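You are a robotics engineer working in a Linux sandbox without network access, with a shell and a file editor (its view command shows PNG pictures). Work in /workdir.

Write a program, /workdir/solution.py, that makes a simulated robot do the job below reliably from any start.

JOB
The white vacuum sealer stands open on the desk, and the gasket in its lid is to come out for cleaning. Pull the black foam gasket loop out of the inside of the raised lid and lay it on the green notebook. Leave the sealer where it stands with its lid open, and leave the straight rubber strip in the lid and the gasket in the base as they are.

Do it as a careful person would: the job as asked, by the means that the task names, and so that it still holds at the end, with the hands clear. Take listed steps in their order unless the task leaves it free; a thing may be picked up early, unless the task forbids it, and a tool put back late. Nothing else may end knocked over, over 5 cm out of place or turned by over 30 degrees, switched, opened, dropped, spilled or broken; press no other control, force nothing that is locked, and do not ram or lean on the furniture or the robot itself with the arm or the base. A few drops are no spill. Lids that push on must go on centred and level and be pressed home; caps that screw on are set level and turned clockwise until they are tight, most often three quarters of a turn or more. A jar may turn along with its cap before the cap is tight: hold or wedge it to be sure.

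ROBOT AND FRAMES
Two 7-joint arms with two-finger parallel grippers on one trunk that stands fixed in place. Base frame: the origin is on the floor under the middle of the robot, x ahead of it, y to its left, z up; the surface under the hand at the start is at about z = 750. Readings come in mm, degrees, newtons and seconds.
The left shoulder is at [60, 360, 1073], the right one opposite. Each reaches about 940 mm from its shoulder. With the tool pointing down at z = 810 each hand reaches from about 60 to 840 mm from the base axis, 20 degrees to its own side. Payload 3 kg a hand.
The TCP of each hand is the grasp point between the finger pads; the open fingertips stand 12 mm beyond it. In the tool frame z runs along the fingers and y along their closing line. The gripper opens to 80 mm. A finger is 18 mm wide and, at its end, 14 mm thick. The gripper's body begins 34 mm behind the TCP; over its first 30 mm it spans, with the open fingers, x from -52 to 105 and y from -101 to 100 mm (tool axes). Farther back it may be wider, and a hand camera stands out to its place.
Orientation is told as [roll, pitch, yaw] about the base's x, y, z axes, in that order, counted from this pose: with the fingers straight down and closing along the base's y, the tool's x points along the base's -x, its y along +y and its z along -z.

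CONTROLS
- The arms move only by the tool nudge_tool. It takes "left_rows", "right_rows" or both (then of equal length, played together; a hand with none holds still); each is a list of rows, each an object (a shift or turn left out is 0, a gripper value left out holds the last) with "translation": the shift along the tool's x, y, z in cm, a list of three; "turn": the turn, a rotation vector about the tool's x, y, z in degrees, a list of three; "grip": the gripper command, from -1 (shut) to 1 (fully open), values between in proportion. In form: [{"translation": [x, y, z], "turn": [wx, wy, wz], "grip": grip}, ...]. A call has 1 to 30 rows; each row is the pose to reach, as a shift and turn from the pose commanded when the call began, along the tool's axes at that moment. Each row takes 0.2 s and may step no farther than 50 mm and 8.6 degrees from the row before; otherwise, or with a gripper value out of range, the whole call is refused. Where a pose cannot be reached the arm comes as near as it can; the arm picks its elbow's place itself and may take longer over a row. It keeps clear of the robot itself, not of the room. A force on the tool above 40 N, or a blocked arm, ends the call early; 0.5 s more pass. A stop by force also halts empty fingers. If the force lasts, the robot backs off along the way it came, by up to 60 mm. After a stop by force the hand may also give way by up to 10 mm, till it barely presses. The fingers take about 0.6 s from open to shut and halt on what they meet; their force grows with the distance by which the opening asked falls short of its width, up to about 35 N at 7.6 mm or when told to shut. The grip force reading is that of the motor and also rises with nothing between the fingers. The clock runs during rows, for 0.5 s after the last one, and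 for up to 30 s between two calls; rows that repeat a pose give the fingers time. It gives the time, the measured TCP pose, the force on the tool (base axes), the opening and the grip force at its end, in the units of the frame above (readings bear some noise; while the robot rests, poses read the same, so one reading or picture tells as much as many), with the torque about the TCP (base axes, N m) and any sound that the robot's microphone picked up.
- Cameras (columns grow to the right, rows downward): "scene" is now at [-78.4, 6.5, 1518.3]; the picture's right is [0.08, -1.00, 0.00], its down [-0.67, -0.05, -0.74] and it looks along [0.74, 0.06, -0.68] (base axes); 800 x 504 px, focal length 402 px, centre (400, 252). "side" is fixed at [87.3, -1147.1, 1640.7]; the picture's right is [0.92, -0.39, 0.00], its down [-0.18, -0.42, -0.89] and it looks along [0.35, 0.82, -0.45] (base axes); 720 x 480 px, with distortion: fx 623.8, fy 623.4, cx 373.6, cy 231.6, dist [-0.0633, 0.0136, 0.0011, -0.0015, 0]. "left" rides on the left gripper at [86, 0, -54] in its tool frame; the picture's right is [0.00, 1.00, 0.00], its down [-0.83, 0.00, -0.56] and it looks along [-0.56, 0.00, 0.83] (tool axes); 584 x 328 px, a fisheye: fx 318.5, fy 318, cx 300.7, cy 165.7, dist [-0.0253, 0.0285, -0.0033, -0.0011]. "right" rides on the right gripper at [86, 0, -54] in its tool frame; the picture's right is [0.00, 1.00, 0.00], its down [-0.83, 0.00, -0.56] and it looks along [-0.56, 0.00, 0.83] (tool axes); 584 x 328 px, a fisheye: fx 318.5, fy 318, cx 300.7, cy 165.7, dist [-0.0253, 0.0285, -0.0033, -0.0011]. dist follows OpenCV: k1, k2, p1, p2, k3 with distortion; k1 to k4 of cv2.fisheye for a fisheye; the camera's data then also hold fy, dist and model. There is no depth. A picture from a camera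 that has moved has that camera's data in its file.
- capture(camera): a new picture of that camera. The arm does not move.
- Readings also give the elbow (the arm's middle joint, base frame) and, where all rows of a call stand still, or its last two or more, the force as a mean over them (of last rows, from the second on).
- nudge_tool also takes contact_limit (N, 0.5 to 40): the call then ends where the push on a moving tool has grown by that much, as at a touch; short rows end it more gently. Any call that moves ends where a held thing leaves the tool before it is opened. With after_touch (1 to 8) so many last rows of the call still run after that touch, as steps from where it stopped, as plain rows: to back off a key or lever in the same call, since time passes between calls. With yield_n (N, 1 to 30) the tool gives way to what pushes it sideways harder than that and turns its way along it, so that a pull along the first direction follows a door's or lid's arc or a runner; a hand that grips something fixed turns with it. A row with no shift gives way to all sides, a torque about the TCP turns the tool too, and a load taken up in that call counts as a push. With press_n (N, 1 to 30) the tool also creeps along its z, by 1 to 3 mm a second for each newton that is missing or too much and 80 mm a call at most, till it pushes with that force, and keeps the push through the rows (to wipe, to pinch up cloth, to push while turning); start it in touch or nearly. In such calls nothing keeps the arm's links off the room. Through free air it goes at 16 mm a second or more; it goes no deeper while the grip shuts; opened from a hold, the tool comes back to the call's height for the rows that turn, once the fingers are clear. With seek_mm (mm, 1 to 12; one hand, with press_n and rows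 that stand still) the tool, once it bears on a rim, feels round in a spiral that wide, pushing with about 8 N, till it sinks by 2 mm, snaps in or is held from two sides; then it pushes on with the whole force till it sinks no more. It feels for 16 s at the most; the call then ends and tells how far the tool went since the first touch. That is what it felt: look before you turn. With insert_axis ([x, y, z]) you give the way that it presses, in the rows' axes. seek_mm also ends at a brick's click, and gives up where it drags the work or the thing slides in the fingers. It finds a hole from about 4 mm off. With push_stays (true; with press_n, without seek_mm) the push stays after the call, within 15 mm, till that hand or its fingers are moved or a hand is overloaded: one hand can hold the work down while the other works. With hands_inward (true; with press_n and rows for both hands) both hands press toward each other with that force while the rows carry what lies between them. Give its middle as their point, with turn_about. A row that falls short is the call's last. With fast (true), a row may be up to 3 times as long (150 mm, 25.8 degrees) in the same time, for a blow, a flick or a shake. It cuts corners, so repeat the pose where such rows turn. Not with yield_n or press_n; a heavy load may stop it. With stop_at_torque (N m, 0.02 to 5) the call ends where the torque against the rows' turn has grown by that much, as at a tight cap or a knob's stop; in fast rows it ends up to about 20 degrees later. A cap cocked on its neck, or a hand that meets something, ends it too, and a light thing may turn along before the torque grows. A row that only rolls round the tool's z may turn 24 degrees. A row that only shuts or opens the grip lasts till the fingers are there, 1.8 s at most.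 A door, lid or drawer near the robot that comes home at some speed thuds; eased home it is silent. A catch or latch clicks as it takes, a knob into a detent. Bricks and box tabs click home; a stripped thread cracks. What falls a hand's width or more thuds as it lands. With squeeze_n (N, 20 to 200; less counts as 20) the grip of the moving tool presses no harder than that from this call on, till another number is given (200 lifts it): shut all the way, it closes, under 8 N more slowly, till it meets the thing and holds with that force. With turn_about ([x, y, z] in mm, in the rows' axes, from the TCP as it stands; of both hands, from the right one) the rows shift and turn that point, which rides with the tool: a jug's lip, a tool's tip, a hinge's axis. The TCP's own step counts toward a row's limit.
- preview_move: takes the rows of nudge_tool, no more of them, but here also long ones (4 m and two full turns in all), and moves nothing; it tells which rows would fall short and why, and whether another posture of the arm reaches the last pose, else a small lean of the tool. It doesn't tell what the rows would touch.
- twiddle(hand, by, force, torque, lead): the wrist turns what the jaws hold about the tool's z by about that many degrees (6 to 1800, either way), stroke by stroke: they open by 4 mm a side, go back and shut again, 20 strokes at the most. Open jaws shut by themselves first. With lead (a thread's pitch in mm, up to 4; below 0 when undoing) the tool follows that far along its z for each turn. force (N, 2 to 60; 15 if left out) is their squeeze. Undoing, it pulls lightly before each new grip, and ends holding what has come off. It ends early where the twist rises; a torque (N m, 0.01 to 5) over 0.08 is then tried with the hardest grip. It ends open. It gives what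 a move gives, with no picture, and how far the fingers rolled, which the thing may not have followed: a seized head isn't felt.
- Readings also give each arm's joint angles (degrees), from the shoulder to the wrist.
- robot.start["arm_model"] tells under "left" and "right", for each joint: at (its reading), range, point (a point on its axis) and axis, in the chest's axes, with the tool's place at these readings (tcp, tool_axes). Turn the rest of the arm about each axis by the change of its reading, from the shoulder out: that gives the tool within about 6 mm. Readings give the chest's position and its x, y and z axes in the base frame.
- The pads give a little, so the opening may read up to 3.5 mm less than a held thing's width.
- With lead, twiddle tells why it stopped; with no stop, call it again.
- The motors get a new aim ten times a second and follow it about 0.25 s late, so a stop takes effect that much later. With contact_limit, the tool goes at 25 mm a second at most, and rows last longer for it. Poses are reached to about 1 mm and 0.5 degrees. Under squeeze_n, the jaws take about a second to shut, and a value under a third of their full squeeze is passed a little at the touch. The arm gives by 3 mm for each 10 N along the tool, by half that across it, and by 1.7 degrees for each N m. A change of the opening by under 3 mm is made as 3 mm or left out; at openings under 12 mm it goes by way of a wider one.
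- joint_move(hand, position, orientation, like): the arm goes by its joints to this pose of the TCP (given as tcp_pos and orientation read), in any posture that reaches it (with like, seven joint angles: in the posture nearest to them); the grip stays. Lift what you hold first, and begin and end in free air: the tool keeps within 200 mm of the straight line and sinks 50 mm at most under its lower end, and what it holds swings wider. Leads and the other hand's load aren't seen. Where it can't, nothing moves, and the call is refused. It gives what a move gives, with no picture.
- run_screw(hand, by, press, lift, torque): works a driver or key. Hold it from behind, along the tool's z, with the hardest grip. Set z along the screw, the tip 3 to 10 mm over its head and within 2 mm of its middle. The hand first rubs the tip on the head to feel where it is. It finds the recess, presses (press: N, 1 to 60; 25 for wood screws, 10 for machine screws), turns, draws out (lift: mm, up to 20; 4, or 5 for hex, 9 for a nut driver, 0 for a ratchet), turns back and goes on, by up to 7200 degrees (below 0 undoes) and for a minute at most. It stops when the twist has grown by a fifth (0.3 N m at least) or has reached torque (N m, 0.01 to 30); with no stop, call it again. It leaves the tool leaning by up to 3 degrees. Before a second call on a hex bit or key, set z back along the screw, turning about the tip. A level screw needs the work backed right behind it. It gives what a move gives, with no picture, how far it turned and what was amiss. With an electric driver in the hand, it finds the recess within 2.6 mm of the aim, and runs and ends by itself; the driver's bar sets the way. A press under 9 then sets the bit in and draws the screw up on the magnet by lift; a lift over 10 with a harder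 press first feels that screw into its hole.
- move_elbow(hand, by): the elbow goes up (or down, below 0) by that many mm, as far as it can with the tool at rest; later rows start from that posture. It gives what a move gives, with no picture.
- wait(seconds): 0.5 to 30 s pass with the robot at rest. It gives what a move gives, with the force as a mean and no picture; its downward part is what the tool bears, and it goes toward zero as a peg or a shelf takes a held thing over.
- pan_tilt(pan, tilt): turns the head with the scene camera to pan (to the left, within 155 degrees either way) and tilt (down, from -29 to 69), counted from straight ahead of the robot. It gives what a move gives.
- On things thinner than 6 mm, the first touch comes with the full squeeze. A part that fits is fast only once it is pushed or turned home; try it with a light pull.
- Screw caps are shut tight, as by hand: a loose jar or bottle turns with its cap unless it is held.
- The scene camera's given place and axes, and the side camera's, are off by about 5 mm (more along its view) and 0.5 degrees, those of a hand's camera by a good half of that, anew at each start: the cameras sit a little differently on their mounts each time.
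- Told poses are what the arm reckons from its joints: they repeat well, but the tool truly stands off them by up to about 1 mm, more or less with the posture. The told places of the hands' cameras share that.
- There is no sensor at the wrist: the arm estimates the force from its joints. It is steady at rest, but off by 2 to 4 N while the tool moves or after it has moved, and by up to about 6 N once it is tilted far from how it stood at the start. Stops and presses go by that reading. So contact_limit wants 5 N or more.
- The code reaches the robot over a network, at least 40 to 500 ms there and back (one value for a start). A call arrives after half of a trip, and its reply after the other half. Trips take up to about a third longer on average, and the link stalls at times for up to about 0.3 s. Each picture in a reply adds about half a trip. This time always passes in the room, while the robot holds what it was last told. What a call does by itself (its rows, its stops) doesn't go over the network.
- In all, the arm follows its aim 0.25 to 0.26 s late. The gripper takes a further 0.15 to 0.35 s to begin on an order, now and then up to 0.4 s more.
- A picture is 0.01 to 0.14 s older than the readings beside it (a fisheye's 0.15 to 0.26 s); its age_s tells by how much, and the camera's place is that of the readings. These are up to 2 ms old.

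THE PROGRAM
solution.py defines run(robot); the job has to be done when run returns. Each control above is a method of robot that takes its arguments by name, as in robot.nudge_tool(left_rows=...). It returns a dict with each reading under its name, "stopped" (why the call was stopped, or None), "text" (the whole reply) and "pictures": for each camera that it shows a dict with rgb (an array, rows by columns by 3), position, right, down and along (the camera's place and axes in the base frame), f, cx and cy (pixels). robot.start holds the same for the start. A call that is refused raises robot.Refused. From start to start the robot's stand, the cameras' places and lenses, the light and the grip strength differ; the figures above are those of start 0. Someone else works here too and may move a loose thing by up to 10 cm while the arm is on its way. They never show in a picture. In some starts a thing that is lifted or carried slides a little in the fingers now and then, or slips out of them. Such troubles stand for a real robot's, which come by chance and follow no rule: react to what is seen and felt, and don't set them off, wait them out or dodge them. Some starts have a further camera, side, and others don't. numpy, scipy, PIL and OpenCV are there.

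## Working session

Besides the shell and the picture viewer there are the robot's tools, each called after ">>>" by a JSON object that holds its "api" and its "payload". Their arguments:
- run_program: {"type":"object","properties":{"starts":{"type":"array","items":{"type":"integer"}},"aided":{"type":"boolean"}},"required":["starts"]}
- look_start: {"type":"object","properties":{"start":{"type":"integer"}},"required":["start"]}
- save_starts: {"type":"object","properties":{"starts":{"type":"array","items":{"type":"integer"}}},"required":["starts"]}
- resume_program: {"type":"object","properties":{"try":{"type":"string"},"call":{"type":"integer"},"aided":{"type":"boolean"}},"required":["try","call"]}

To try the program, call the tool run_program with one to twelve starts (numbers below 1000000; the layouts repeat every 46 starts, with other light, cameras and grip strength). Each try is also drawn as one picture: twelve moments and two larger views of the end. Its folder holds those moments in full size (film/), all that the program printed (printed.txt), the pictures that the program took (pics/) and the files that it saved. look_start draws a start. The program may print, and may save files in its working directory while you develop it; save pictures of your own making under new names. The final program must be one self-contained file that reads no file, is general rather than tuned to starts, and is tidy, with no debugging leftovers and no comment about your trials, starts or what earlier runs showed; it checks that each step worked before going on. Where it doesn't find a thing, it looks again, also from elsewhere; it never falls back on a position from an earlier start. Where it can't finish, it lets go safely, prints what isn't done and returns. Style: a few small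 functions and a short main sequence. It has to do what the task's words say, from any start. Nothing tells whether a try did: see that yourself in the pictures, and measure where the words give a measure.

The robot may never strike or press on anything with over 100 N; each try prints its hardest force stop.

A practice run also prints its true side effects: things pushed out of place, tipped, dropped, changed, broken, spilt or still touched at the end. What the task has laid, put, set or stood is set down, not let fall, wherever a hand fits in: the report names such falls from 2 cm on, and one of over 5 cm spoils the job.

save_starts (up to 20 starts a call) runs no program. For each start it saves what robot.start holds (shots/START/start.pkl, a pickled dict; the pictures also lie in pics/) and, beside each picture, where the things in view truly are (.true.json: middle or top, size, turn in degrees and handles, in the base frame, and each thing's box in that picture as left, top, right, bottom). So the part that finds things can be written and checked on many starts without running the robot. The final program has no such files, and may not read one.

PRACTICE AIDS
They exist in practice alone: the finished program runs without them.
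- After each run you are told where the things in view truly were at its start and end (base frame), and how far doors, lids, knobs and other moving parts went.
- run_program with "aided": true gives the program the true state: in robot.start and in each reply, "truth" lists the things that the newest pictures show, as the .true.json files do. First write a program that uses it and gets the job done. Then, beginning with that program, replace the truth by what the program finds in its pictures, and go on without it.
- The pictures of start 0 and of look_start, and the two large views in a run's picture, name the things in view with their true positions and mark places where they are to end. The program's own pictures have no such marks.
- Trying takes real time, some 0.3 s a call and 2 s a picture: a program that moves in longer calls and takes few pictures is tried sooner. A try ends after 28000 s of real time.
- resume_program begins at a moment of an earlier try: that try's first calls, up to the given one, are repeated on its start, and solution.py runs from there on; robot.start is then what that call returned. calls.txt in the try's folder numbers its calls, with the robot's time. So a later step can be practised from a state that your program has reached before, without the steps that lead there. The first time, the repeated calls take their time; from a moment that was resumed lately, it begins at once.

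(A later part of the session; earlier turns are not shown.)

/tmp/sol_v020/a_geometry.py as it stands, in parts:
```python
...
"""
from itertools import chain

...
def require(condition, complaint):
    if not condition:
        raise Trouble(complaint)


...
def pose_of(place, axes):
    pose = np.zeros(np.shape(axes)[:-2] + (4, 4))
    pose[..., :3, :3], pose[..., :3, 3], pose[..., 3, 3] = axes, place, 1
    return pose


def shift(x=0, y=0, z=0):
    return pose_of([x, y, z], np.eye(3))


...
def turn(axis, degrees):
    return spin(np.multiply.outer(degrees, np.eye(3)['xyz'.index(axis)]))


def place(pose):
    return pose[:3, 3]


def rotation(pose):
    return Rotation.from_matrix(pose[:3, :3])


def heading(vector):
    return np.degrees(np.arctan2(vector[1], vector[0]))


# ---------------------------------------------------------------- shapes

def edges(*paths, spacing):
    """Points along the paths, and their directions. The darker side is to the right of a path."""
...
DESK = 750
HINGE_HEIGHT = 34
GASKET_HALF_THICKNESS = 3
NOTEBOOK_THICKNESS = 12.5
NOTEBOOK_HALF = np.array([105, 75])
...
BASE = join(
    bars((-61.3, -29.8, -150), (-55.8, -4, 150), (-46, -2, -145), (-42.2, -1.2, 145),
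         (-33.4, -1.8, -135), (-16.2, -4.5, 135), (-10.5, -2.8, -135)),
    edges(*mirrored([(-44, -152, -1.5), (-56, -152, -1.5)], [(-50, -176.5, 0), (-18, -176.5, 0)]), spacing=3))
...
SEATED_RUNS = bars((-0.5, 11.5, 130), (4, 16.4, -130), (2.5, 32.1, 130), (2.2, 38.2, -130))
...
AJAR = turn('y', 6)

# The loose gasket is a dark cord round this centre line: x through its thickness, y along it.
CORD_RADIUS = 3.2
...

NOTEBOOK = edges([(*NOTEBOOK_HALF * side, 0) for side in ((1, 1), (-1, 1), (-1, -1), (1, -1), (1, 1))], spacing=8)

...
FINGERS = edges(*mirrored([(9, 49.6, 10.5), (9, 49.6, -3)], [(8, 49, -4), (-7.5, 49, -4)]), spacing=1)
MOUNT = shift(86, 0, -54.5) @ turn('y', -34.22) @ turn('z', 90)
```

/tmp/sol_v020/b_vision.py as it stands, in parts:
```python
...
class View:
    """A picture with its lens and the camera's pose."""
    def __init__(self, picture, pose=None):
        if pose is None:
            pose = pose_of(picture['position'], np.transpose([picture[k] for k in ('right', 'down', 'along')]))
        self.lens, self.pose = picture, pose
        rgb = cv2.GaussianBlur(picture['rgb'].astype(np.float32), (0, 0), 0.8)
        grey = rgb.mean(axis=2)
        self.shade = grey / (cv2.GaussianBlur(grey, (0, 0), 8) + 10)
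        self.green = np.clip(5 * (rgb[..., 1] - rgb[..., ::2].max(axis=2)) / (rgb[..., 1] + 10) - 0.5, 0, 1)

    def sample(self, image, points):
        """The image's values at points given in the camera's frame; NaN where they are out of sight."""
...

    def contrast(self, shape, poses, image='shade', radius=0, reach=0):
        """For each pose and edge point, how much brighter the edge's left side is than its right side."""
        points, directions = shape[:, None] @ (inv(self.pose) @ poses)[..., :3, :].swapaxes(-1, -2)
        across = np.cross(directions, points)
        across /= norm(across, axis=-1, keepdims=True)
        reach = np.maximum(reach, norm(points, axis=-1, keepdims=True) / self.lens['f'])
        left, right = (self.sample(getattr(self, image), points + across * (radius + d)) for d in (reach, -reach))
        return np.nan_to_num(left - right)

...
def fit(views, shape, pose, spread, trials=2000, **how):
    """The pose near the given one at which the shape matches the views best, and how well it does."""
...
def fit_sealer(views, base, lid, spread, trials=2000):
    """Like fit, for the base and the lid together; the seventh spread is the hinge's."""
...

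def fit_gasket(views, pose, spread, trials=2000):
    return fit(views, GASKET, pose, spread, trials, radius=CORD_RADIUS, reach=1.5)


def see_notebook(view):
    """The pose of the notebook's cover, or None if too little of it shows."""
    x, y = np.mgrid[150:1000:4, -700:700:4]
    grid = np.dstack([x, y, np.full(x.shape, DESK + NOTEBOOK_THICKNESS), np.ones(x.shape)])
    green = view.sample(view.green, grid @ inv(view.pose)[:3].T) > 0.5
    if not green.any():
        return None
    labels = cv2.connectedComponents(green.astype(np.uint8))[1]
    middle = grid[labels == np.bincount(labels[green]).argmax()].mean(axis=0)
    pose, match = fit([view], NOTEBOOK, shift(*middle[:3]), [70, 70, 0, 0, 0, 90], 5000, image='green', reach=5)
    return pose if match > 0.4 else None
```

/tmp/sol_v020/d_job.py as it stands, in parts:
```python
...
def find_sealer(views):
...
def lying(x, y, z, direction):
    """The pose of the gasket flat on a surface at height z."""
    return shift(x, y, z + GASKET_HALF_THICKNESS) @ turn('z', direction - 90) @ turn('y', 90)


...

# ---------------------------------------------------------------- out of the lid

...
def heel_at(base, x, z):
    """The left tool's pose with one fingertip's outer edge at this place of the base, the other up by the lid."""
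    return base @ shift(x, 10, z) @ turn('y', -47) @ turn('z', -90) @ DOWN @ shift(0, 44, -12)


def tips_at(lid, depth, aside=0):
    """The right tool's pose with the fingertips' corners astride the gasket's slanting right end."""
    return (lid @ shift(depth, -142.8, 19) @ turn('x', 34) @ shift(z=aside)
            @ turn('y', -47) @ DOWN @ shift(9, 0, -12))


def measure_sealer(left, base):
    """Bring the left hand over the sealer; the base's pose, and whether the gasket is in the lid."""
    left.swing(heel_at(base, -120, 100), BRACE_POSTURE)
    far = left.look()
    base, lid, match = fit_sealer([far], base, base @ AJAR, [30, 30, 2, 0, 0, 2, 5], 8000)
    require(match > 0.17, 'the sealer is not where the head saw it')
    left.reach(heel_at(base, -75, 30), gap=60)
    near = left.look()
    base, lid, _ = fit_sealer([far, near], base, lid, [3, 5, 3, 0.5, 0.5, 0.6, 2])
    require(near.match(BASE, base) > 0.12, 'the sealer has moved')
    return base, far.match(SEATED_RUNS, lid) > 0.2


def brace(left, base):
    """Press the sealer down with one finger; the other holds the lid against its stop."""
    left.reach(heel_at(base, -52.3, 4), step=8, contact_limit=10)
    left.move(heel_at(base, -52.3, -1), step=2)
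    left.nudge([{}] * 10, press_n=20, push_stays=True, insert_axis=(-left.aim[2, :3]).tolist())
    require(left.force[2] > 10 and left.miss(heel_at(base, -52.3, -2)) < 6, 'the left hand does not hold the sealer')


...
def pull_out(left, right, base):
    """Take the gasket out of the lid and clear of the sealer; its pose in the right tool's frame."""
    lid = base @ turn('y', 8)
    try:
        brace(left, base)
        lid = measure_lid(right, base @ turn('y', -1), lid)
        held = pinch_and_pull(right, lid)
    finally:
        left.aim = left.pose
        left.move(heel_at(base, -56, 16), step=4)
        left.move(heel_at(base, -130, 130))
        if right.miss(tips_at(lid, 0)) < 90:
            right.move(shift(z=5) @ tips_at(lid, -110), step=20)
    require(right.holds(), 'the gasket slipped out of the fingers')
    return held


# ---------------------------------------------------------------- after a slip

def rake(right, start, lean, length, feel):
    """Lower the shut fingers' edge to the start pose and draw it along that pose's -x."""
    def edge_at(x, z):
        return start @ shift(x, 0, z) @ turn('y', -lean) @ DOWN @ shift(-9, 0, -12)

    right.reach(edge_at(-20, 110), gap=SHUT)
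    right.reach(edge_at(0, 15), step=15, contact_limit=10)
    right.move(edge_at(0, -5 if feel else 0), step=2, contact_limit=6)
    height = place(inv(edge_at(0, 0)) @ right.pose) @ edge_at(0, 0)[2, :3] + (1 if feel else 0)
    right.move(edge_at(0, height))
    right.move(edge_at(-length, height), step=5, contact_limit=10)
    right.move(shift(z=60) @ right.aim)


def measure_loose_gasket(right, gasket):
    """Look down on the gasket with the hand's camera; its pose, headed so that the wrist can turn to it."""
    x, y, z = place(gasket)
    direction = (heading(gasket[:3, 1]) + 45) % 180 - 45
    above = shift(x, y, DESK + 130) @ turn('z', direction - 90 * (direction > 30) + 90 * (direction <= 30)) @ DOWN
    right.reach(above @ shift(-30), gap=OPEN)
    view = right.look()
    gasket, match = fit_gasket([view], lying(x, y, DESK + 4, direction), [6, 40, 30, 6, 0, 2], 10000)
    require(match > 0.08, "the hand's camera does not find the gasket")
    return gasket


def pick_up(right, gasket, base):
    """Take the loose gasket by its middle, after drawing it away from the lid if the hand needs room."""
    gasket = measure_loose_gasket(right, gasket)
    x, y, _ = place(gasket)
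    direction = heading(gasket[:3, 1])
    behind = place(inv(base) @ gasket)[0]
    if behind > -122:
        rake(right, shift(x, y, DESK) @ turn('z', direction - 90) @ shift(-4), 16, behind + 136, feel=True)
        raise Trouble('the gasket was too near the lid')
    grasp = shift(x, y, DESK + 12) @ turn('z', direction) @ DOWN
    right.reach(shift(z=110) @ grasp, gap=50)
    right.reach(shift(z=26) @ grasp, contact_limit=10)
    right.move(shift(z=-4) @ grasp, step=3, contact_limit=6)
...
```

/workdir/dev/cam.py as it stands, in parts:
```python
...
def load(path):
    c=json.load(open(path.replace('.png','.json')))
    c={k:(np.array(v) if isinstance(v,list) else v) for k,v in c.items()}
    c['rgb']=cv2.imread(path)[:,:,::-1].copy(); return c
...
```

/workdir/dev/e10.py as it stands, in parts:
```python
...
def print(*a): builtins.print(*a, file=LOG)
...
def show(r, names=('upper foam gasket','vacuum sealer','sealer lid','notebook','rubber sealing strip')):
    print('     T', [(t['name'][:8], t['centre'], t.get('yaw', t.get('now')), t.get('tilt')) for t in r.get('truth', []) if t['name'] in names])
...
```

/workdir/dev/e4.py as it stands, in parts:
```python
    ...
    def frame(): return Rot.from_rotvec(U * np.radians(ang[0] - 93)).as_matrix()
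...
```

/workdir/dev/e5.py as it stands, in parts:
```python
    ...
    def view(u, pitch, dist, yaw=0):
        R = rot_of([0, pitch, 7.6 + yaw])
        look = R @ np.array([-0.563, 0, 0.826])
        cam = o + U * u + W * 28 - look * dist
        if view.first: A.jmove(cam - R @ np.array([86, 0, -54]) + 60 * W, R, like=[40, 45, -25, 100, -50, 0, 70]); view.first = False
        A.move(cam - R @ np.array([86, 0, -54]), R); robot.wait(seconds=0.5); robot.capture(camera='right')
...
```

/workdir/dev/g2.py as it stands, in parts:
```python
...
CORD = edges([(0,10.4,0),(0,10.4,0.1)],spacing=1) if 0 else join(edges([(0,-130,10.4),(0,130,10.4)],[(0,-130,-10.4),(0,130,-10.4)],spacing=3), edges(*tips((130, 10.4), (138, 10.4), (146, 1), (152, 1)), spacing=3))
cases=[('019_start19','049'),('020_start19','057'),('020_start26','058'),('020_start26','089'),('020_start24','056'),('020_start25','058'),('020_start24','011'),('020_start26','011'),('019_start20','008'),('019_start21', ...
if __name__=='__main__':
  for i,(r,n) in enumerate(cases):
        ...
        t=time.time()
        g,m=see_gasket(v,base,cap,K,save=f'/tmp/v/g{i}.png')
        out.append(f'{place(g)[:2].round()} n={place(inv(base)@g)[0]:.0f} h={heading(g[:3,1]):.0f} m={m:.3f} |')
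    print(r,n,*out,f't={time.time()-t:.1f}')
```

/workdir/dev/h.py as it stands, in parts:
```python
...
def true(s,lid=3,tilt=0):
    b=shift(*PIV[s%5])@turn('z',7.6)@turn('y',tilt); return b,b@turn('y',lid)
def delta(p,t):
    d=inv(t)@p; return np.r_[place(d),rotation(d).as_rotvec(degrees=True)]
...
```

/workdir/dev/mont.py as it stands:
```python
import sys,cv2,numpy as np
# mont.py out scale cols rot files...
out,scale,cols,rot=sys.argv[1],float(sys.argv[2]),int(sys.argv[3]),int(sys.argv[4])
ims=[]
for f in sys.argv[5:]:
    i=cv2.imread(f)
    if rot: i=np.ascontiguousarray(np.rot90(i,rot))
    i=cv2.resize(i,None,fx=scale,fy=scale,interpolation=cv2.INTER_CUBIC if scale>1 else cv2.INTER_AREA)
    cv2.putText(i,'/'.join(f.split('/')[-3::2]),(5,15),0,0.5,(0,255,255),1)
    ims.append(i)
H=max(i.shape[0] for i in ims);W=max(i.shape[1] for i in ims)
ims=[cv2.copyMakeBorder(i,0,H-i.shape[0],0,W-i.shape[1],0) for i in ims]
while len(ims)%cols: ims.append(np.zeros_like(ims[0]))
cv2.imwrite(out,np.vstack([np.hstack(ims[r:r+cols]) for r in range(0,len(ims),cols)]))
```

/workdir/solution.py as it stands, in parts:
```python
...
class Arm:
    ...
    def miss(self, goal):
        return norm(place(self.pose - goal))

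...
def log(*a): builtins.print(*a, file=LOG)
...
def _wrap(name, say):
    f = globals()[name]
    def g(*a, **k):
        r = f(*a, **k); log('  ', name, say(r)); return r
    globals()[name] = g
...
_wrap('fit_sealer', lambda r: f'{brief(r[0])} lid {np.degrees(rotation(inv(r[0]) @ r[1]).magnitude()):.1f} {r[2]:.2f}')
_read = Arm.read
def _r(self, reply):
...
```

View /tmp/v/a.png

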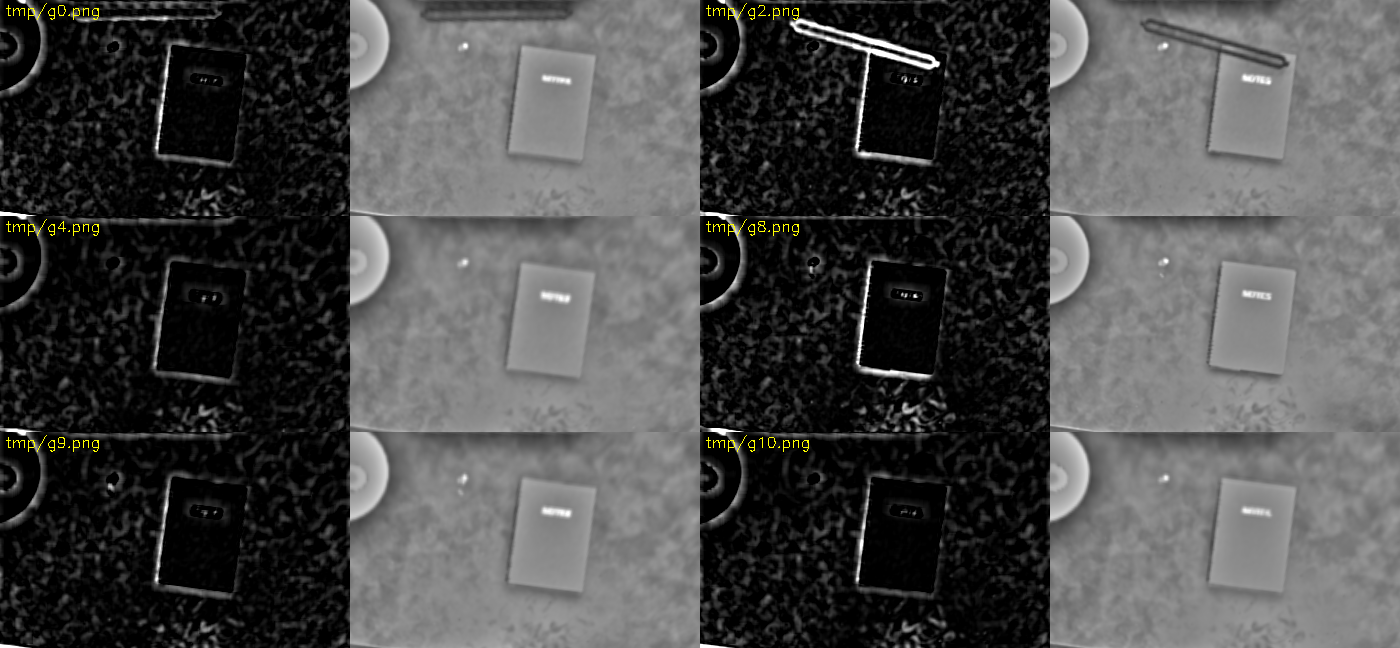

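```bash
cd /workdir && cat > dev/g3.py <<'P'
from h import *
def overhead(view, image, origin, xs, ys):
    x, y = np.meshgrid(xs, ys, indexing='ij')
    grid = np.dstack([x, y, 0 * x, 0 * x + 1]) @ origin.T
    return grid, view.sample(image, grid @ inv(view.pose)[:3].T)
RUNS=[edges([(0,0,z*10.4),(0,y*138,z*10.4),(0,y*146,z),(0,y*152,z)],spacing=2)[0] for y in (1,-1) for z in (1,-1)]
def see_gasket(view, base, cap=0.25, K=7, flank=4, save=None):
    L=np.log(cv2.GaussianBlur(view.lens['rgb'].astype(np.float32).mean(axis=2),(0,0),0.6)+5)
    grid, shade = overhead(view, L, base @ shift(z=9 - HINGE_HEIGHT), np.arange(-500, -60, 2), np.arange(-400, 300, 2))
    lines = cv2.morphologyEx(np.nan_to_num(shade), cv2.MORPH_BLACKHAT, np.ones((K, K)))
    lines = np.minimum(lines, cap)
    if save: cv2.imwrite(save, np.hstack([np.nan_to_num(shade-2.5)*80, lines/cap*255])[::-1,::-1].clip(0,255).astype(np.uint8))
    lines -= cv2.GaussianBlur(lines, (0, 0), flank)
    best = (0, None)
    for angle in range(-45, 135):
        m=[]
        for run in RUNS:
            rows, cols = np.round(run @ lying(0, 0, 0, angle).T / 2 + 80).astype(int).T[:2]
            kernel = np.zeros((161, 161), np.float32); kernel[rows, cols] = 1 / len(rows)
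            m.append(cv2.filter2D(lines, -1, kernel, borderType=cv2.BORDER_CONSTANT))
        m=np.min(m,axis=0)
        if m.max() > best[0]:
            best = m.max(), lying(*grid.reshape(-1, 4)[m.argmax(), :2], DESK, angle + heading(base[:3, 0]))
    return best[1], best[0]
cases=[('019_start19','049'),('020_start19','057'),('020_start26','058'),('020_start26','066'),('020_start26','089'),('020_start24','056'),('020_start25','058'),('020_start24','011'),('020_start26','011'),('019_start20','008'),('019_start21','008'),('019_start22','008'),('019_start23','008'),('020_start24','063'),('020_start25','066')]
if __name__=='__main__':
  for i,(r,n) in enumerate(cases):
    f=glob.glob(f'/workdir/runs/{r}/pics/{n}_*.png')[0]
    v=View(load(f))
    base=find_sealer([v]) if 'scene' in f else true(int(r.split('start')[1]))[0]; out=[]
    for cap,K,fl in ((0.2,7,4),(0.4,7,6),(0.3,9,12)):
        t=time.time()
        g,m=see_gasket(v,base,cap,K,fl,save=f'/tmp/v/g{i}.png')
        out.append(f'{place(g)[:2].round()} n={place(inv(base)@g)[0]:.0f} h={heading(g[:3,1]):.0f} m={m:.3f} |')
    print(r,n,*out,f't={time.time()-t:.1f}')
P
cd dev && python g3.py; python mont.py /tmp/v/a.png 1 2 0 /tmp/v/g0.png /tmp/v/g2.png /tmp/v/g3.png /tmp/v/g9.png /tmp/v/g13.png /tmp/v/g14.png
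```

```text
019_start19 049 [715.  23.] n=-98 h=99 m=0.062 | [715.  23.] n=-98 h=99 m=0.067 | [715.  23.] n=-98 h=99 m=0.086 | t=3.0
020_start19 057 [ 568. -102.] n=-260 h=34 m=0.090 | [ 568. -100.] n=-260 h=33 m=0.226 | [ 568. -102.] n=-260 h=34 m=0.191 | t=3.0
020_start26 058 [650. -84.] n=-158 h=82 m=0.081 | [650. -84.] n=-158 h=81 m=0.219 | [652. -84.] n=-156 h=82 m=0.188 | t=2.9
020_start26 066 [643. -93.] n=-162 h=79 m=0.070 | [ 636. -128.] n=-174 h=79 m=0.125 | [642. -97.] n=-164 h=79 m=0.135 | t=2.9
020_start26 089 [ 557. -175.] n=-262 h=30 m=0.087 | [ 555. -175.] n=-264 h=30 m=0.228 | [ 557. -175.] n=-262 h=30 m=0.192 | t=3.0
020_start24 056 [423. 204.] n=-354 h=2 m=0.007 | [421. 204.] n=-356 h=2 m=0.010 | [421. 204.] n=-356 h=2 m=0.011 | t=2.9
020_start25 058 [ 339. -145.] n=-446 h=46 m=0.008 | [ 339. -145.] n=-446 h=46 m=0.010 | [599.  94.] n=-160 h=73 m=0.014 | t=3.0
020_start24 011 [ 362. -151.] n=-460 h=45 m=0.007 | [597.  38.] n=-202 h=38 m=0.008 | [450. -85.] n=-364 h=35 m=0.011 | t=3.1
020_start26 011 [ 362. -190.] n=-456 h=42 m=0.009 | [599.  -3.] n=-198 h=38 m=0.010 | [ 440. -116.] n=-370 h=28 m=0.016 | t=3.1
019_start20 008 [ 309. -137.] n=-458 h=44 m=0.009 | [ 397. -149.] n=-372 h=48 m=0.011 | [576.  65.] n=-168 h=49 m=0.014 | t=3.1
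019_start21 008 [627.  32.] n=-160 h=71 m=0.007 | [ 443. -159.] n=-366 h=22 m=0.009 | [504. -82.] n=-296 h=41 m=0.012 | t=3.0
019_start22 008 [363. -95.] n=-464 h=44 m=0.007 | [465. -42.] n=-356 h=35 m=0.008 | [566.  68.] n=-242 h=130 m=0.011 | t=2.9
019_start23 008 [673. -47.] n=-182 h=-13 m=0.008 | [715.  92.] n=-122 h=60 m=0.009 | [641. -47.] n=-214 h=-9 m=0.012 | t=2.9
020_start24 063 [ 747. -197.] n=-80 h=125 m=0.004 | [ 745. -173.] n=-78 h=63 m=0.004 | [730.  33.] n=-66 h=97 m=0.006 | t=2.9
020_start25 066 [ 702. -174.] n=-72 h=78 m=0.002 | [698. -70.] n=-62 h=8 m=0.002 | [ 709. -183.] n=-66 h=-3 m=0.003 | t=3.0
```

View /tmp/v/a.png

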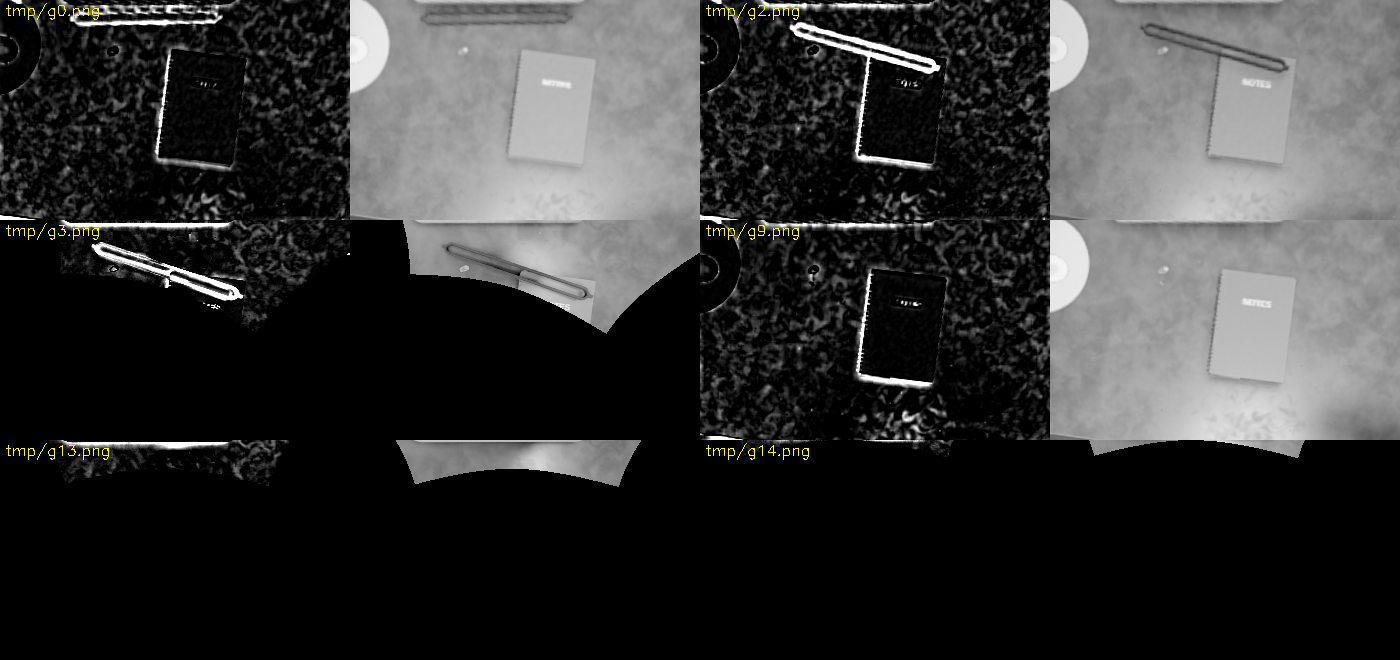

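```bash
cd /workdir && python - <<'P'
import re
g=open('sol/a_geometry.py').read()
a=g.index('# The loose gasket is a dark cord'); b=g.index('NOTEBOOK = edges(')
g=g[:a]+'''# The four quarters of the loose gasket's centre line: x through its thickness, y along it.
QUARTERS = [edges(np.multiply([(0, 0, 10.4), (0, 138, 10.4), (0, 146, 1), (0, 152, 1)], (0, y, z)), spacing=2)[0]
            for y in (1, -1) for z in (1, -1)]

'''+g[b:]
g=g.replace('''def heading(vector):
    return np.degrees(np.arctan2(vector[1], vector[0]))
''','''def heading(vector):
    return np.degrees(np.arctan2(vector[1], vector[0]))


def distance(pose, other):
    return norm(place(pose - other))
''')
open('sol/a_geometry.py','w').write(g)

v=open('sol/b_vision.py').read()
v=v.replace('''        self.shade = grey /''','''        self.light = np.log(grey + 5)
        self.shade = grey /''')
v=v.replace('''    def contrast(self, shape, poses, image='shade', radius=0, reach=0):''','''    def overhead(self, image, plane, xs, ys):
        """A grid of points on a plane, and the image's values there."""
        x, y = np.meshgrid(xs, ys, indexing='ij')
        grid = np.dstack([x, y, np.zeros(x.shape), np.ones(x.shape)]) @ plane.T
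        return grid[..., :3], self.sample(image, grid @ inv(self.pose)[:3].T)

    def contrast(self, shape, poses, image='shade', reach=0):''')
v=v.replace("points + across * (radius + d)) for d in (reach, -reach))","points + across * d) for d in (reach, -reach))")
a=v.index('def fit_gasket')
v=v[:a]+'''def see_notebook(view):
    """The pose of the notebook's cover, or None if too little of it shows."""
    cover = shift(z=DESK + NOTEBOOK_THICKNESS)
    grid, green = view.overhead(view.green, cover, range(150, 1000, 4), range(-700, 700, 4))
    labels = cv2.connectedComponents((green > 0.5).astype(np.uint8))[1]
    if not labels.any():
        return None
    middle = grid[labels == np.bincount(labels[labels > 0]).argmax()].mean(axis=0)
    pose, match = fit([view], NOTEBOOK, shift(*middle), [70, 70, 0, 0, 0, 90], 5000, image='green', reach=5)
    return pose if match > 0.4 else None


def lying(x, y, z, direction):
    """The pose of the gasket flat on a surface at height z."""
    return shift(x, y, z + GASKET_HALF_THICKNESS) @ turn('z', direction - 90) @ turn('y', 90)


def see_gasket(view, base):
    """The pose of the gasket if it lies in front of the sealer, else None: a loop of thin dark lines."""
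    grid, light = view.overhead(view.light, base @ shift(z=5 - HINGE_HEIGHT), range(-560, -60, 2), range(-400, 300, 2))
    lines = np.minimum(cv2.morphologyEx(np.nan_to_num(light), cv2.MORPH_BLACKHAT, np.ones((7, 7))), 0.2)
    lines -= cv2.GaussianBlur(lines, (0, 0), 4)

    def along(points):
        rows, columns = np.round(points[:, :2] / 2 + 80).astype(int).T
        kernel = np.zeros((161, 161), np.float32)
        kernel[rows, columns] = 1 / len(points)
        return cv2.filter2D(lines, -1, kernel, borderType=cv2.BORDER_CONSTANT)

    best, pose = 0.025, None
    for direction in range(-15, 165):
        turned = lying(0, 0, 0, direction - heading(base[:3, 0]))
        match = np.min([along(quarter @ turned.T) for quarter in QUARTERS], axis=0)
        if match.max() > best:
            best, pose = match.max(), lying(*grid.reshape(-1, 3)[match.argmax(), :2], DESK, direction)
    return pose


'''
open('sol/b_vision.py','w').write(v)
P
cat > sol/c_robot.py <<'P'
# ---------------------------------------------------------------- the robot

DOWN = turn('y', 180)
SHUT, OPEN = 0, 80


class Arm:
    """One arm, moved to poses in the base frame, with its camera calibrated on its own fingertips."""

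    def __init__(self, robot, hand):
        self.robot, self.hand = robot, hand
        self.read(robot.start)
        self.aim, self.shut = self.pose, False
        self.rest = shift(450, 400 if hand == 'left' else -400, DESK + 300) @ DOWN
        self.rest_posture = list(robot.start[f'{hand}_joint angles'])
        self.mount, self.mount_match = MOUNT, 0
        self.calibrate(robot.start['pictures'][hand])

    def read(self, reply):
        axes = Rotation.from_euler('xyz', reply[f'{self.hand}_orientation'], degrees=True).as_matrix()
        self.pose = pose_of(reply[f'{self.hand}_tcp_pos'], axes) @ DOWN
        self.gap = reply[f'{self.hand}_finger_gap']
        self.force = np.array(reply[f'{self.hand}_ft_force'])
        self.stopped = reply.get('stopped')

    def calibrate(self, picture):
        fingers, match = fit([View(picture, MOUNT)], FINGERS, np.eye(4), [9, 9, 9, 0.6, 0.6, 0.6], 6000)
        if match > self.mount_match:
            self.mount, self.mount_match = inv(fingers) @ MOUNT, match

    def picture(self):
        self.read(self.robot.wait(seconds=0.5))
        return self.robot.capture(camera=self.hand)['pictures'][self.hand]

    def look(self):
        picture = self.picture()
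        return View(picture, self.pose @ self.mount)

    def nudge(self, rows, **options):
        self.read(self.robot.nudge_tool(**{f'{self.hand}_rows': rows}, **options))

    def grip(self, gap):
        self.nudge([{'grip': gap / 40 - 1}] * 3)
        self.shut = gap == SHUT

    def holds(self):
        return self.shut and self.gap > 0.7

    def move(self, goal, step=30, gap=None, **options):
        """Go straight to the goal. Rows count from the last commanded pose, which self.aim estimates."""
        way = inv(self.aim) @ goal
        vector = rotation(way).as_rotvec(degrees=True)
        count = int(min(30, 1 + max(norm(place(way)) / step, norm(vector) / 5)))
        grip = {} if gap is None else {'grip': gap / 40 - 1}
        self.shut &= gap is None
        self.nudge([{'translation': (place(way) * part / 10).tolist(), 'turn': (vector * part).tolist(), **grip}
                    for part in np.arange(1, count + 1) / count], **options)
        if self.stopped or distance(self.pose, goal) > 4:
            self.aim = self.pose
        elif norm(self.force) > 4.5:
            self.aim = goal
        else:
            self.aim = pose_of((place(goal) + place(self.pose)) / 2,
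                               Rotation.from_matrix([goal[:3, :3], self.pose[:3, :3]]).mean().as_matrix())

    def reach(self, goal, **options):
        """Like move, but the hand has to get there."""
        self.move(goal, **options)
        require(not self.stopped, f'the {self.hand} hand was {self.stopped}')
        require(distance(self.pose, goal) < 4, f'the {self.hand} hand did not get to its place')

    def swing(self, goal, posture):
        """Go to the goal by the joints, through free air."""
        angles = rotation(goal @ DOWN).as_euler('xyz', degrees=True)
        self.read(self.robot.joint_move(hand=self.hand, position=place(goal).tolist(),
                                        orientation=angles.tolist(), like=posture))
        self.aim = self.pose if self.stopped else goal
        require(not self.stopped, f'the {self.hand} arm was stopped on its way')

    def park(self):
        """Set down what is held, then go up and aside, out of the head camera's view."""
        if self.holds():
            self.move(shift(z=DESK - self.aim[2, 3]) @ self.aim, step=5, contact_limit=7)
            self.grip(self.gap + 8)
            self.move(shift(z=40) @ self.aim, step=10)
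        if distance(self.pose, self.rest) > 10:
            self.move(shift(z=max(0, DESK + 200 - self.aim[2, 3])) @ self.aim, gap=OPEN)
            self.swing(self.rest, self.rest_posture)
        if self.mount_match < 0.35:
            self.calibrate(self.picture())


class Head:
    """The head camera's views as things stand now: straight ahead first, from other angles when more are asked for."""

    def __init__(self, robot):
        self.robot, self.views = robot, {}

    def __iter__(self):
        for pan, tilt in ((0, 42), (20, 48), (-20, 48)):
            if pan not in self.views:
                self.robot.pan_tilt(pan=pan, tilt=tilt)
                self.robot.wait(seconds=0.5)
                self.views[pan] = View(self.robot.capture(camera='scene')['pictures']['scene'])
            yield self.views[pan]


def find(see, views, *context):
    """What the first of the views shows in which the thing is seen at all, else None."""
    return next((pose for pose in (see(view, *context) for view in views) if pose is not None), None)


P
python - <<'P'
v=open('/workdir/sol/b_vision.py').read()
v=v.replace('''def see_notebook(view):''','''def see_sealer(view):
    """The rough pose of the open sealer's base, or None if it does not show."""
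    guess = shift(700, 0, DESK + HINGE_HEIGHT)
    base, _, match = fit_sealer([view], guess, guess @ AJAR, [250, 350, 0, 0, 0, 35, 4], 25000)
    return base if match > 0.16 else None


def see_notebook(view):''')
open('/workdir/sol/b_vision.py','w').write(v)
d=open('/workdir/sol/d_job.py').read()
a=d.index('# ---------------------------------------------------------------- out of the lid'); b=d.index('# ---------------------------------------------------------------- after a slip')
mid=d[a:b].replace('left.miss(heel_at(base, -52.3, -2)) < 6','distance(left.pose, heel_at(base, -52.3, -2)) < 6').replace('right.miss(tips_at(lid, 0)) < 90','distance(right.pose, tips_at(lid, 0)) < 90')
mid=mid.replace('''    require(left.force[2] > 10 and distance(left.pose, heel_at(base, -52.3, -2)) < 6, 'the left hand does not hold the sealer')''','''    require(left.force[2] > 10 and distance(left.pose, heel_at(base, -52.3, -2)) < 6,
            'the left hand does not hold the sealer')''')
rest='''# ---------------------------------------------------------------- after a slip

def rake(right, start, lean, length):
    """Lower the edge of the shut fingers to the start pose, inside the loop, and draw it along that pose's -x."""
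    def edge_at(x, z):
        return start @ shift(x, 0, z) @ turn('y', -lean) @ DOWN @ shift(-9, 0, -12)

    right.reach(edge_at(-30, 110), gap=SHUT)
    right.reach(edge_at(-3, 15), step=15, contact_limit=10)
    right.move(edge_at(0, 0), step=2, contact_limit=6)
    right.move(shift(*-length * start[:3, 0]) @ right.pose, step=5, contact_limit=8)
    right.move(shift(z=60) @ right.aim)


def measure_loose_gasket(right, gasket, base):
    """The gasket's pose as the hand's camera sees it from above."""
    right.reach(gasket @ turn('y', -90) @ shift(-60, 0, 135) @ DOWN, gap=OPEN)
    gasket = see_gasket(right.look(), base)
    require(gasket is not None, "the hand's camera does not find the gasket")
    return gasket


def pick_up(right, gasket):
    """Take the loose gasket by its middle; its pose in the tool's frame."""
    x, y, _ = place(gasket)
    direction = heading(gasket[:3, 1])
    grasp = shift(x, y, DESK + 12) @ turn('z', direction) @ DOWN
    right.reach(shift(z=110) @ grasp, gap=55)
    right.reach(shift(z=26) @ grasp, contact_limit=10)
    right.move(shift(z=-4) @ grasp, step=3, contact_limit=6)
    right.move(shift(z=1.5) @ right.pose)
    right.grip(SHUT)
    require(right.holds(), 'the fingers missed the gasket')
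    held = inv(right.pose) @ lying(x, y, right.pose[2, 3] - 13, direction)
    right.move(shift(z=HOVER) @ right.aim, step=10)
    require(right.holds(), 'the gasket slipped out of the fingers')
    return held


def take_from_desk(right, gasket, base):
    """Pick up the fallen gasket, after drawing it away from the sealer if the hand needs room."""
    gasket = measure_loose_gasket(right, gasket, base)
    lacking = place(inv(base) @ gasket)[0] + 122
    if lacking > 0:
        rake(right, gasket @ turn('y', -90) @ shift(-3, 0, -1.5), 16, lacking + 14)
        gasket = measure_loose_gasket(right, shift(*-lacking * base[:3, 0]) @ gasket, base)
        require(place(inv(base) @ gasket)[0] < -118, 'the gasket is still too near the sealer')
    return pick_up(right, gasket)


# ---------------------------------------------------------------- onto the notebook

HOVER = 35


def across(notebook):
    """The gasket's pose along that diagonal of the notebook which runs most nearly ahead and to the left."""
    diagonals = heading(notebook[:3, 0]) + np.array([1, -1]) * (heading(NOTEBOOK_HALF) - 3)
    return lying(*place(notebook), 45 + min((diagonals + 45) % 180 - 90, key=abs))


def lay_down(right, held, notebook):
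    """Carry the gasket low over the notebook, check that the notebook is still there, and set it down."""
    for _ in range(4):
        right.reach(shift(z=HOVER) @ across(notebook) @ inv(held), step=20)
        expected, notebook = notebook, find(see_notebook, chain([right.look()], Head(right.robot)))
        require(notebook is not None, 'the notebook is no longer in sight')
        if distance(notebook, expected) < 25:
            break
    goal = across(notebook) @ inv(held)
    right.reach(shift(z=15) @ goal, step=10)
    right.move(shift(z=1) @ goal, step=4, contact_limit=8)
    require(right.holds(), 'the gasket slipped out of the fingers')
    right.grip(right.gap + 8)
    right.move(shift(z=60) @ goal, step=10)


# ---------------------------------------------------------------- the job

ATTEMPTS = 7


def survey(left, right):
    """Clear the view; the poses of the sealer, the notebook and the gasket, which is None unless it lies loose."""
    right.park()
    left.park()
    head = Head(left.robot)
    base, notebook = find(see_sealer, head), find(see_notebook, head)
    require(base is not None, 'the open sealer is not in sight')
    require(notebook is not None, 'the notebook is not in sight')
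    return base, notebook, find(see_gasket, head, base)


def take_gasket(left, right, base, gasket):
    """Get the gasket into the right hand from wherever it is; its pose in the tool's frame."""
    if gasket is None:
        base, seated = measure_sealer(left, base)
        if seated:
            return pull_out(left, right, base)
        left.park()
        rake(right, base @ shift(-21, 0, 1.5), 30, 60)
        base, _, gasket = survey(left, right)
        require(gasket is not None, 'the gasket is neither in the lid nor in front of the sealer')
    return take_from_desk(right, gasket, base)


def run(robot):
    left, right = Arm(robot, 'left'), Arm(robot, 'right')
    for _ in range(ATTEMPTS):
        try:
            base, notebook, gasket = survey(left, right)
            lay_down(right, take_gasket(left, right, base, gasket), notebook)
            base, notebook, gasket = survey(left, right)
            require(gasket is not None and distance(gasket, notebook) < 50, 'the gasket does not lie on the notebook')
            print('Done: the gasket lies on the notebook and the sealer stands open.')
            return
        except (Trouble, robot.Refused) as trouble:
            print(f'Trouble: {trouble}')
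    for arm in (right, left):
        with suppress(Trouble, robot.Refused):
            arm.park()
    print('Not done: the gasket has not been laid on the notebook.')
'''
open('/workdir/sol/d_job.py','w').write(mid+rest)
g=open('/workdir/sol/a_geometry.py').read().replace('from itertools import chain','from contextlib import suppress\nfrom itertools import chain')
open('/workdir/sol/a_geometry.py','w').write(g)
z=open('/workdir/sol/z_debug.txt').read()
z=z.replace("_read = Arm.read","_wrap('see_gasket', lambda r: r is not None and f'{place(r)} {heading(r[:3, 1]):.0f}')\n_read = Arm.read")
open('/workdir/sol/z_debug.txt','w').write(z)
P
./build.sh debug; cat > dev/s1.py <<'P'
from h import *
for f in sorted(glob.glob('/workdir/runs/020_start2[45]/pics/0[0-7]*scene.png'))+sorted(glob.glob('/workdir/runs/019_start19/pics/*scene.png'))+sorted(glob.glob('/workdir/runs/019_start18/pics/*scene.png')):
    v=View(load(f)); guess = shift(700, 0, DESK + HINGE_HEIGHT)
    base, lid, match = fit_sealer([v], guess, guess @ AJAR, [250, 350, 0, 0, 0, 35, 4], 25000)
    print(f[14:],f"{heading(v.pose[:3,2]):.0f}",delta(base,true(int(f.split('start')[1].split('/')[0]))[0]),round(match,2), round(v.match(BASE,base),2), round(v.match(SEATED_RUNS,lid),2))
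P
cd dev; python s1.py
```

```text
020_start24/pics/000_scene.png -7 [ 3.59 -9.84  0.    0.    0.    0.11] 0.34 0.34 0.28
020_start24/pics/008_scene.png -0 [ 4.97 -8.57  0.    0.    0.    0.08] 0.33 0.33 0.3
020_start24/pics/011_scene.png -0 [ 4.56 -9.33  0.    0.    0.    0.1 ] 0.32 0.33 0.32
020_start24/pics/053_scene.png -0 [ 6.95 -8.2   0.    0.    0.    0.24] 0.27 0.35 -0.02
020_start24/pics/056_scene.png -0 [ 6.79 -8.39  0.    0.    0.    0.24] 0.27 0.35 -0.03
020_start24/pics/059_scene.png -0 [ 6.81 -8.08  0.    0.    0.    0.2 ] 0.27 0.35 -0.03
020_start24/pics/072_scene.png -0 [ 6.09 -8.31  0.    0.    0.    0.15] 0.23 0.26 -0.03
020_start24/pics/075_scene.png -0 [ 6.09 -8.27  0.    0.    0.    0.25] 0.23 0.26 -0.04
020_start24/pics/078_scene.png -0 [ 6.01 -8.16  0.    0.    0.    0.3 ] 0.23 0.26 -0.04
020_start25/pics/000_scene.png 12 [17.96  4.48  0.    0.    0.   -0.32] 0.39 0.44 0.3
020_start25/pics/008_scene.png -0 [18.48  0.78  0.    0.    0.   -0.31] 0.38 0.43 0.32
020_start25/pics/011_scene.png -0 [18.53  0.53  0.    0.    0.   -0.31] 0.38 0.43 0.32
020_start25/pics/055_scene.png -0 [19.3  0.9  0.   0.   0.  -0.6] 0.26 0.3 -0.02
020_start25/pics/058_scene.png -0 [20.03  0.83  0.    0.    0.   -0.75] 0.25 0.29 -0.03
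020_start25/pics/062_scene.png -0 [19.21  1.79  0.    0.    0.   -0.28] 0.26 0.3 -0.02
020_start25/pics/075_scene.png -0 [19.2   0.94  0.    0.    0.   -0.3 ] 0.26 0.3 -0.02
020_start25/pics/078_scene.png -0 [19.43  1.6   0.    0.    0.   -0.48] 0.26 0.3 -0.02
019_start19/pics/000_scene.png 7 [11.27 12.    0.    0.    0.    0.06] 0.44 0.52 0.34
019_start19/pics/008_scene.png 0 [14.33 10.22  0.    0.    0.    0.1 ] 0.41 0.49 0.36
019_start19/pics/049_scene.png 0 [15.17 10.09  0.    0.    0.    0.12] 0.31 0.48 -0.04
019_start19/pics/052_scene.png -20 [-107.04    5.2     0.      0.      0.     -6.22] 0.0 0.0 0.0
019_start18/pics/000_scene.png -15 [14.62  5.18  0.    0.    0.    0.86] 0.28 0.25 0.24
019_start18/pics/008_scene.png -0 [16.01  1.21  0.    0.    0.    0.34] 0.27 0.26 0.26
019_start18/pics/057_scene.png -0 [17.32  1.79  0.    0.    0.    0.55] 0.19 0.24 -0.02
019_start18/pics/061_scene.png 25 [17.97  4.41  0.    0.    0.    0.28] 0.23 0.27 -0.02
019_start18/pics/065_scene.png -25 [13.86  2.39  0.    0.    0.    0.88] 0.24 0.29 0.0
```

```bash
cd /workdir && python - <<'P'
import cv2
i=cv2.imread('runs/019_start19/pics/052_scene.png'); print(i.mean(), open('runs/019_start19/pics/052_scene.json').read())
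v=open('sol/b_vision.py').read()
a=v.index('def see_sealer'); b=v.index('def see_notebook')
v=v[:a]+'''def see_sealer(view):
    """The rough pose of the open sealer's base and whether the gasket is in its lid; None if it does not show."""
    guess = shift(700, 0, DESK + HINGE_HEIGHT)
    base, lid, match = fit_sealer([view], guess, guess @ AJAR, [250, 350, 0, 0, 0, 35, 4], 25000)
    return (base, view.match(SEATED_RUNS, lid) > 0.1) if match > 0.15 else None


'''+v[b:]
open('sol/b_vision.py','w').write(v)
d=open('sol/d_job.py').read()
d=d.replace('''"""Bring the left hand over the sealer; the base's pose, and whether the gasket is in the lid."""''','''"""Bring the left hand over the sealer; the base's pose as its camera sees it."""''')
d=d.replace("    return base, far.match(SEATED_RUNS, lid) > 0.2\n","    return base\n")
a=d.index('ATTEMPTS = 7')
d=d[:a]+'''ATTEMPTS = 6
Scene = namedtuple('Scene', 'base notebook seated loose')


def survey(left, right):
    """Take the arms out of the way and see where things are."""
    right.park()
    left.park()
    head = Head(left.robot)
    sealer, notebook = find(see_sealer, head), find(see_notebook, head)
    require(sealer is not None, 'the open sealer is not in sight')
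    require(notebook is not None, 'the notebook is not in sight')
    base, seated = sealer
    return Scene(base, notebook, seated, None if seated else find(see_gasket, head, base))


def take_gasket(left, right, scene):
    """Get the gasket into the right hand from the lid, the sealer's base or the desk; its pose in the tool's frame."""
    if scene.seated:
        return pull_out(left, right, measure_sealer(left, scene.base))
    if scene.loose is None:
        base = measure_sealer(left, scene.base)
        left.park()
        rake(right, base @ shift(-21, 0, 1.5), 30, 60)
        scene = survey(left, right)
        require(scene.loose is not None, 'the gasket is neither in the lid nor in front of the sealer')
    return take_from_desk(right, scene.loose, scene.base)


def run(robot):
    left, right = Arm(robot, 'left'), Arm(robot, 'right')
    for _ in range(ATTEMPTS):
        try:
            scene = survey(left, right)
            lay_down(right, take_gasket(left, right, scene), scene.notebook)
            scene = survey(left, right)
            require(scene.loose is not None and distance(scene.loose, scene.notebook) < 50,
                    'the gasket does not lie on the notebook')
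            print('Done: the gasket lies on the notebook and the sealer stands open.')
            return
        except (Trouble, robot.Refused) as trouble:
            print(f'Trouble: {trouble}')
    for arm in (right, left):
        with suppress(Trouble, robot.Refused):
            arm.park()
    print('Not done: the gasket has not been laid on the notebook.')
'''
open('sol/d_job.py','w').write(d)
g=open('sol/a_geometry.py').read().replace('from contextlib','from collections import namedtuple\nfrom contextlib')
open('sol/a_geometry.py','w').write(g)
P
./drop.sh 24:30 25:50 26:90 && grep -n "^DROPS" solution.py; ls runs/020_start24/solution.py; grep -n "^DROPS" runs/020_start24/solution.py
```

```text
83.75893187830688 {"position": [-98.1, -24.1, 1629.6], "right": [-0.343, -0.9393, 0.0], "down": [0.4491, -0.164, -0.8783], "along": [0.825, -0.3013, 0.4781], "f": 370.6, "cx": 400.0, "cy": 252.0, "age_s": 0.028}
616:DROPS = {605: 30, 515: 50, 551: 90}
runs/020_start24/solution.py
587:DROPS = {605: 30, 515: 50, 551: 250}
```

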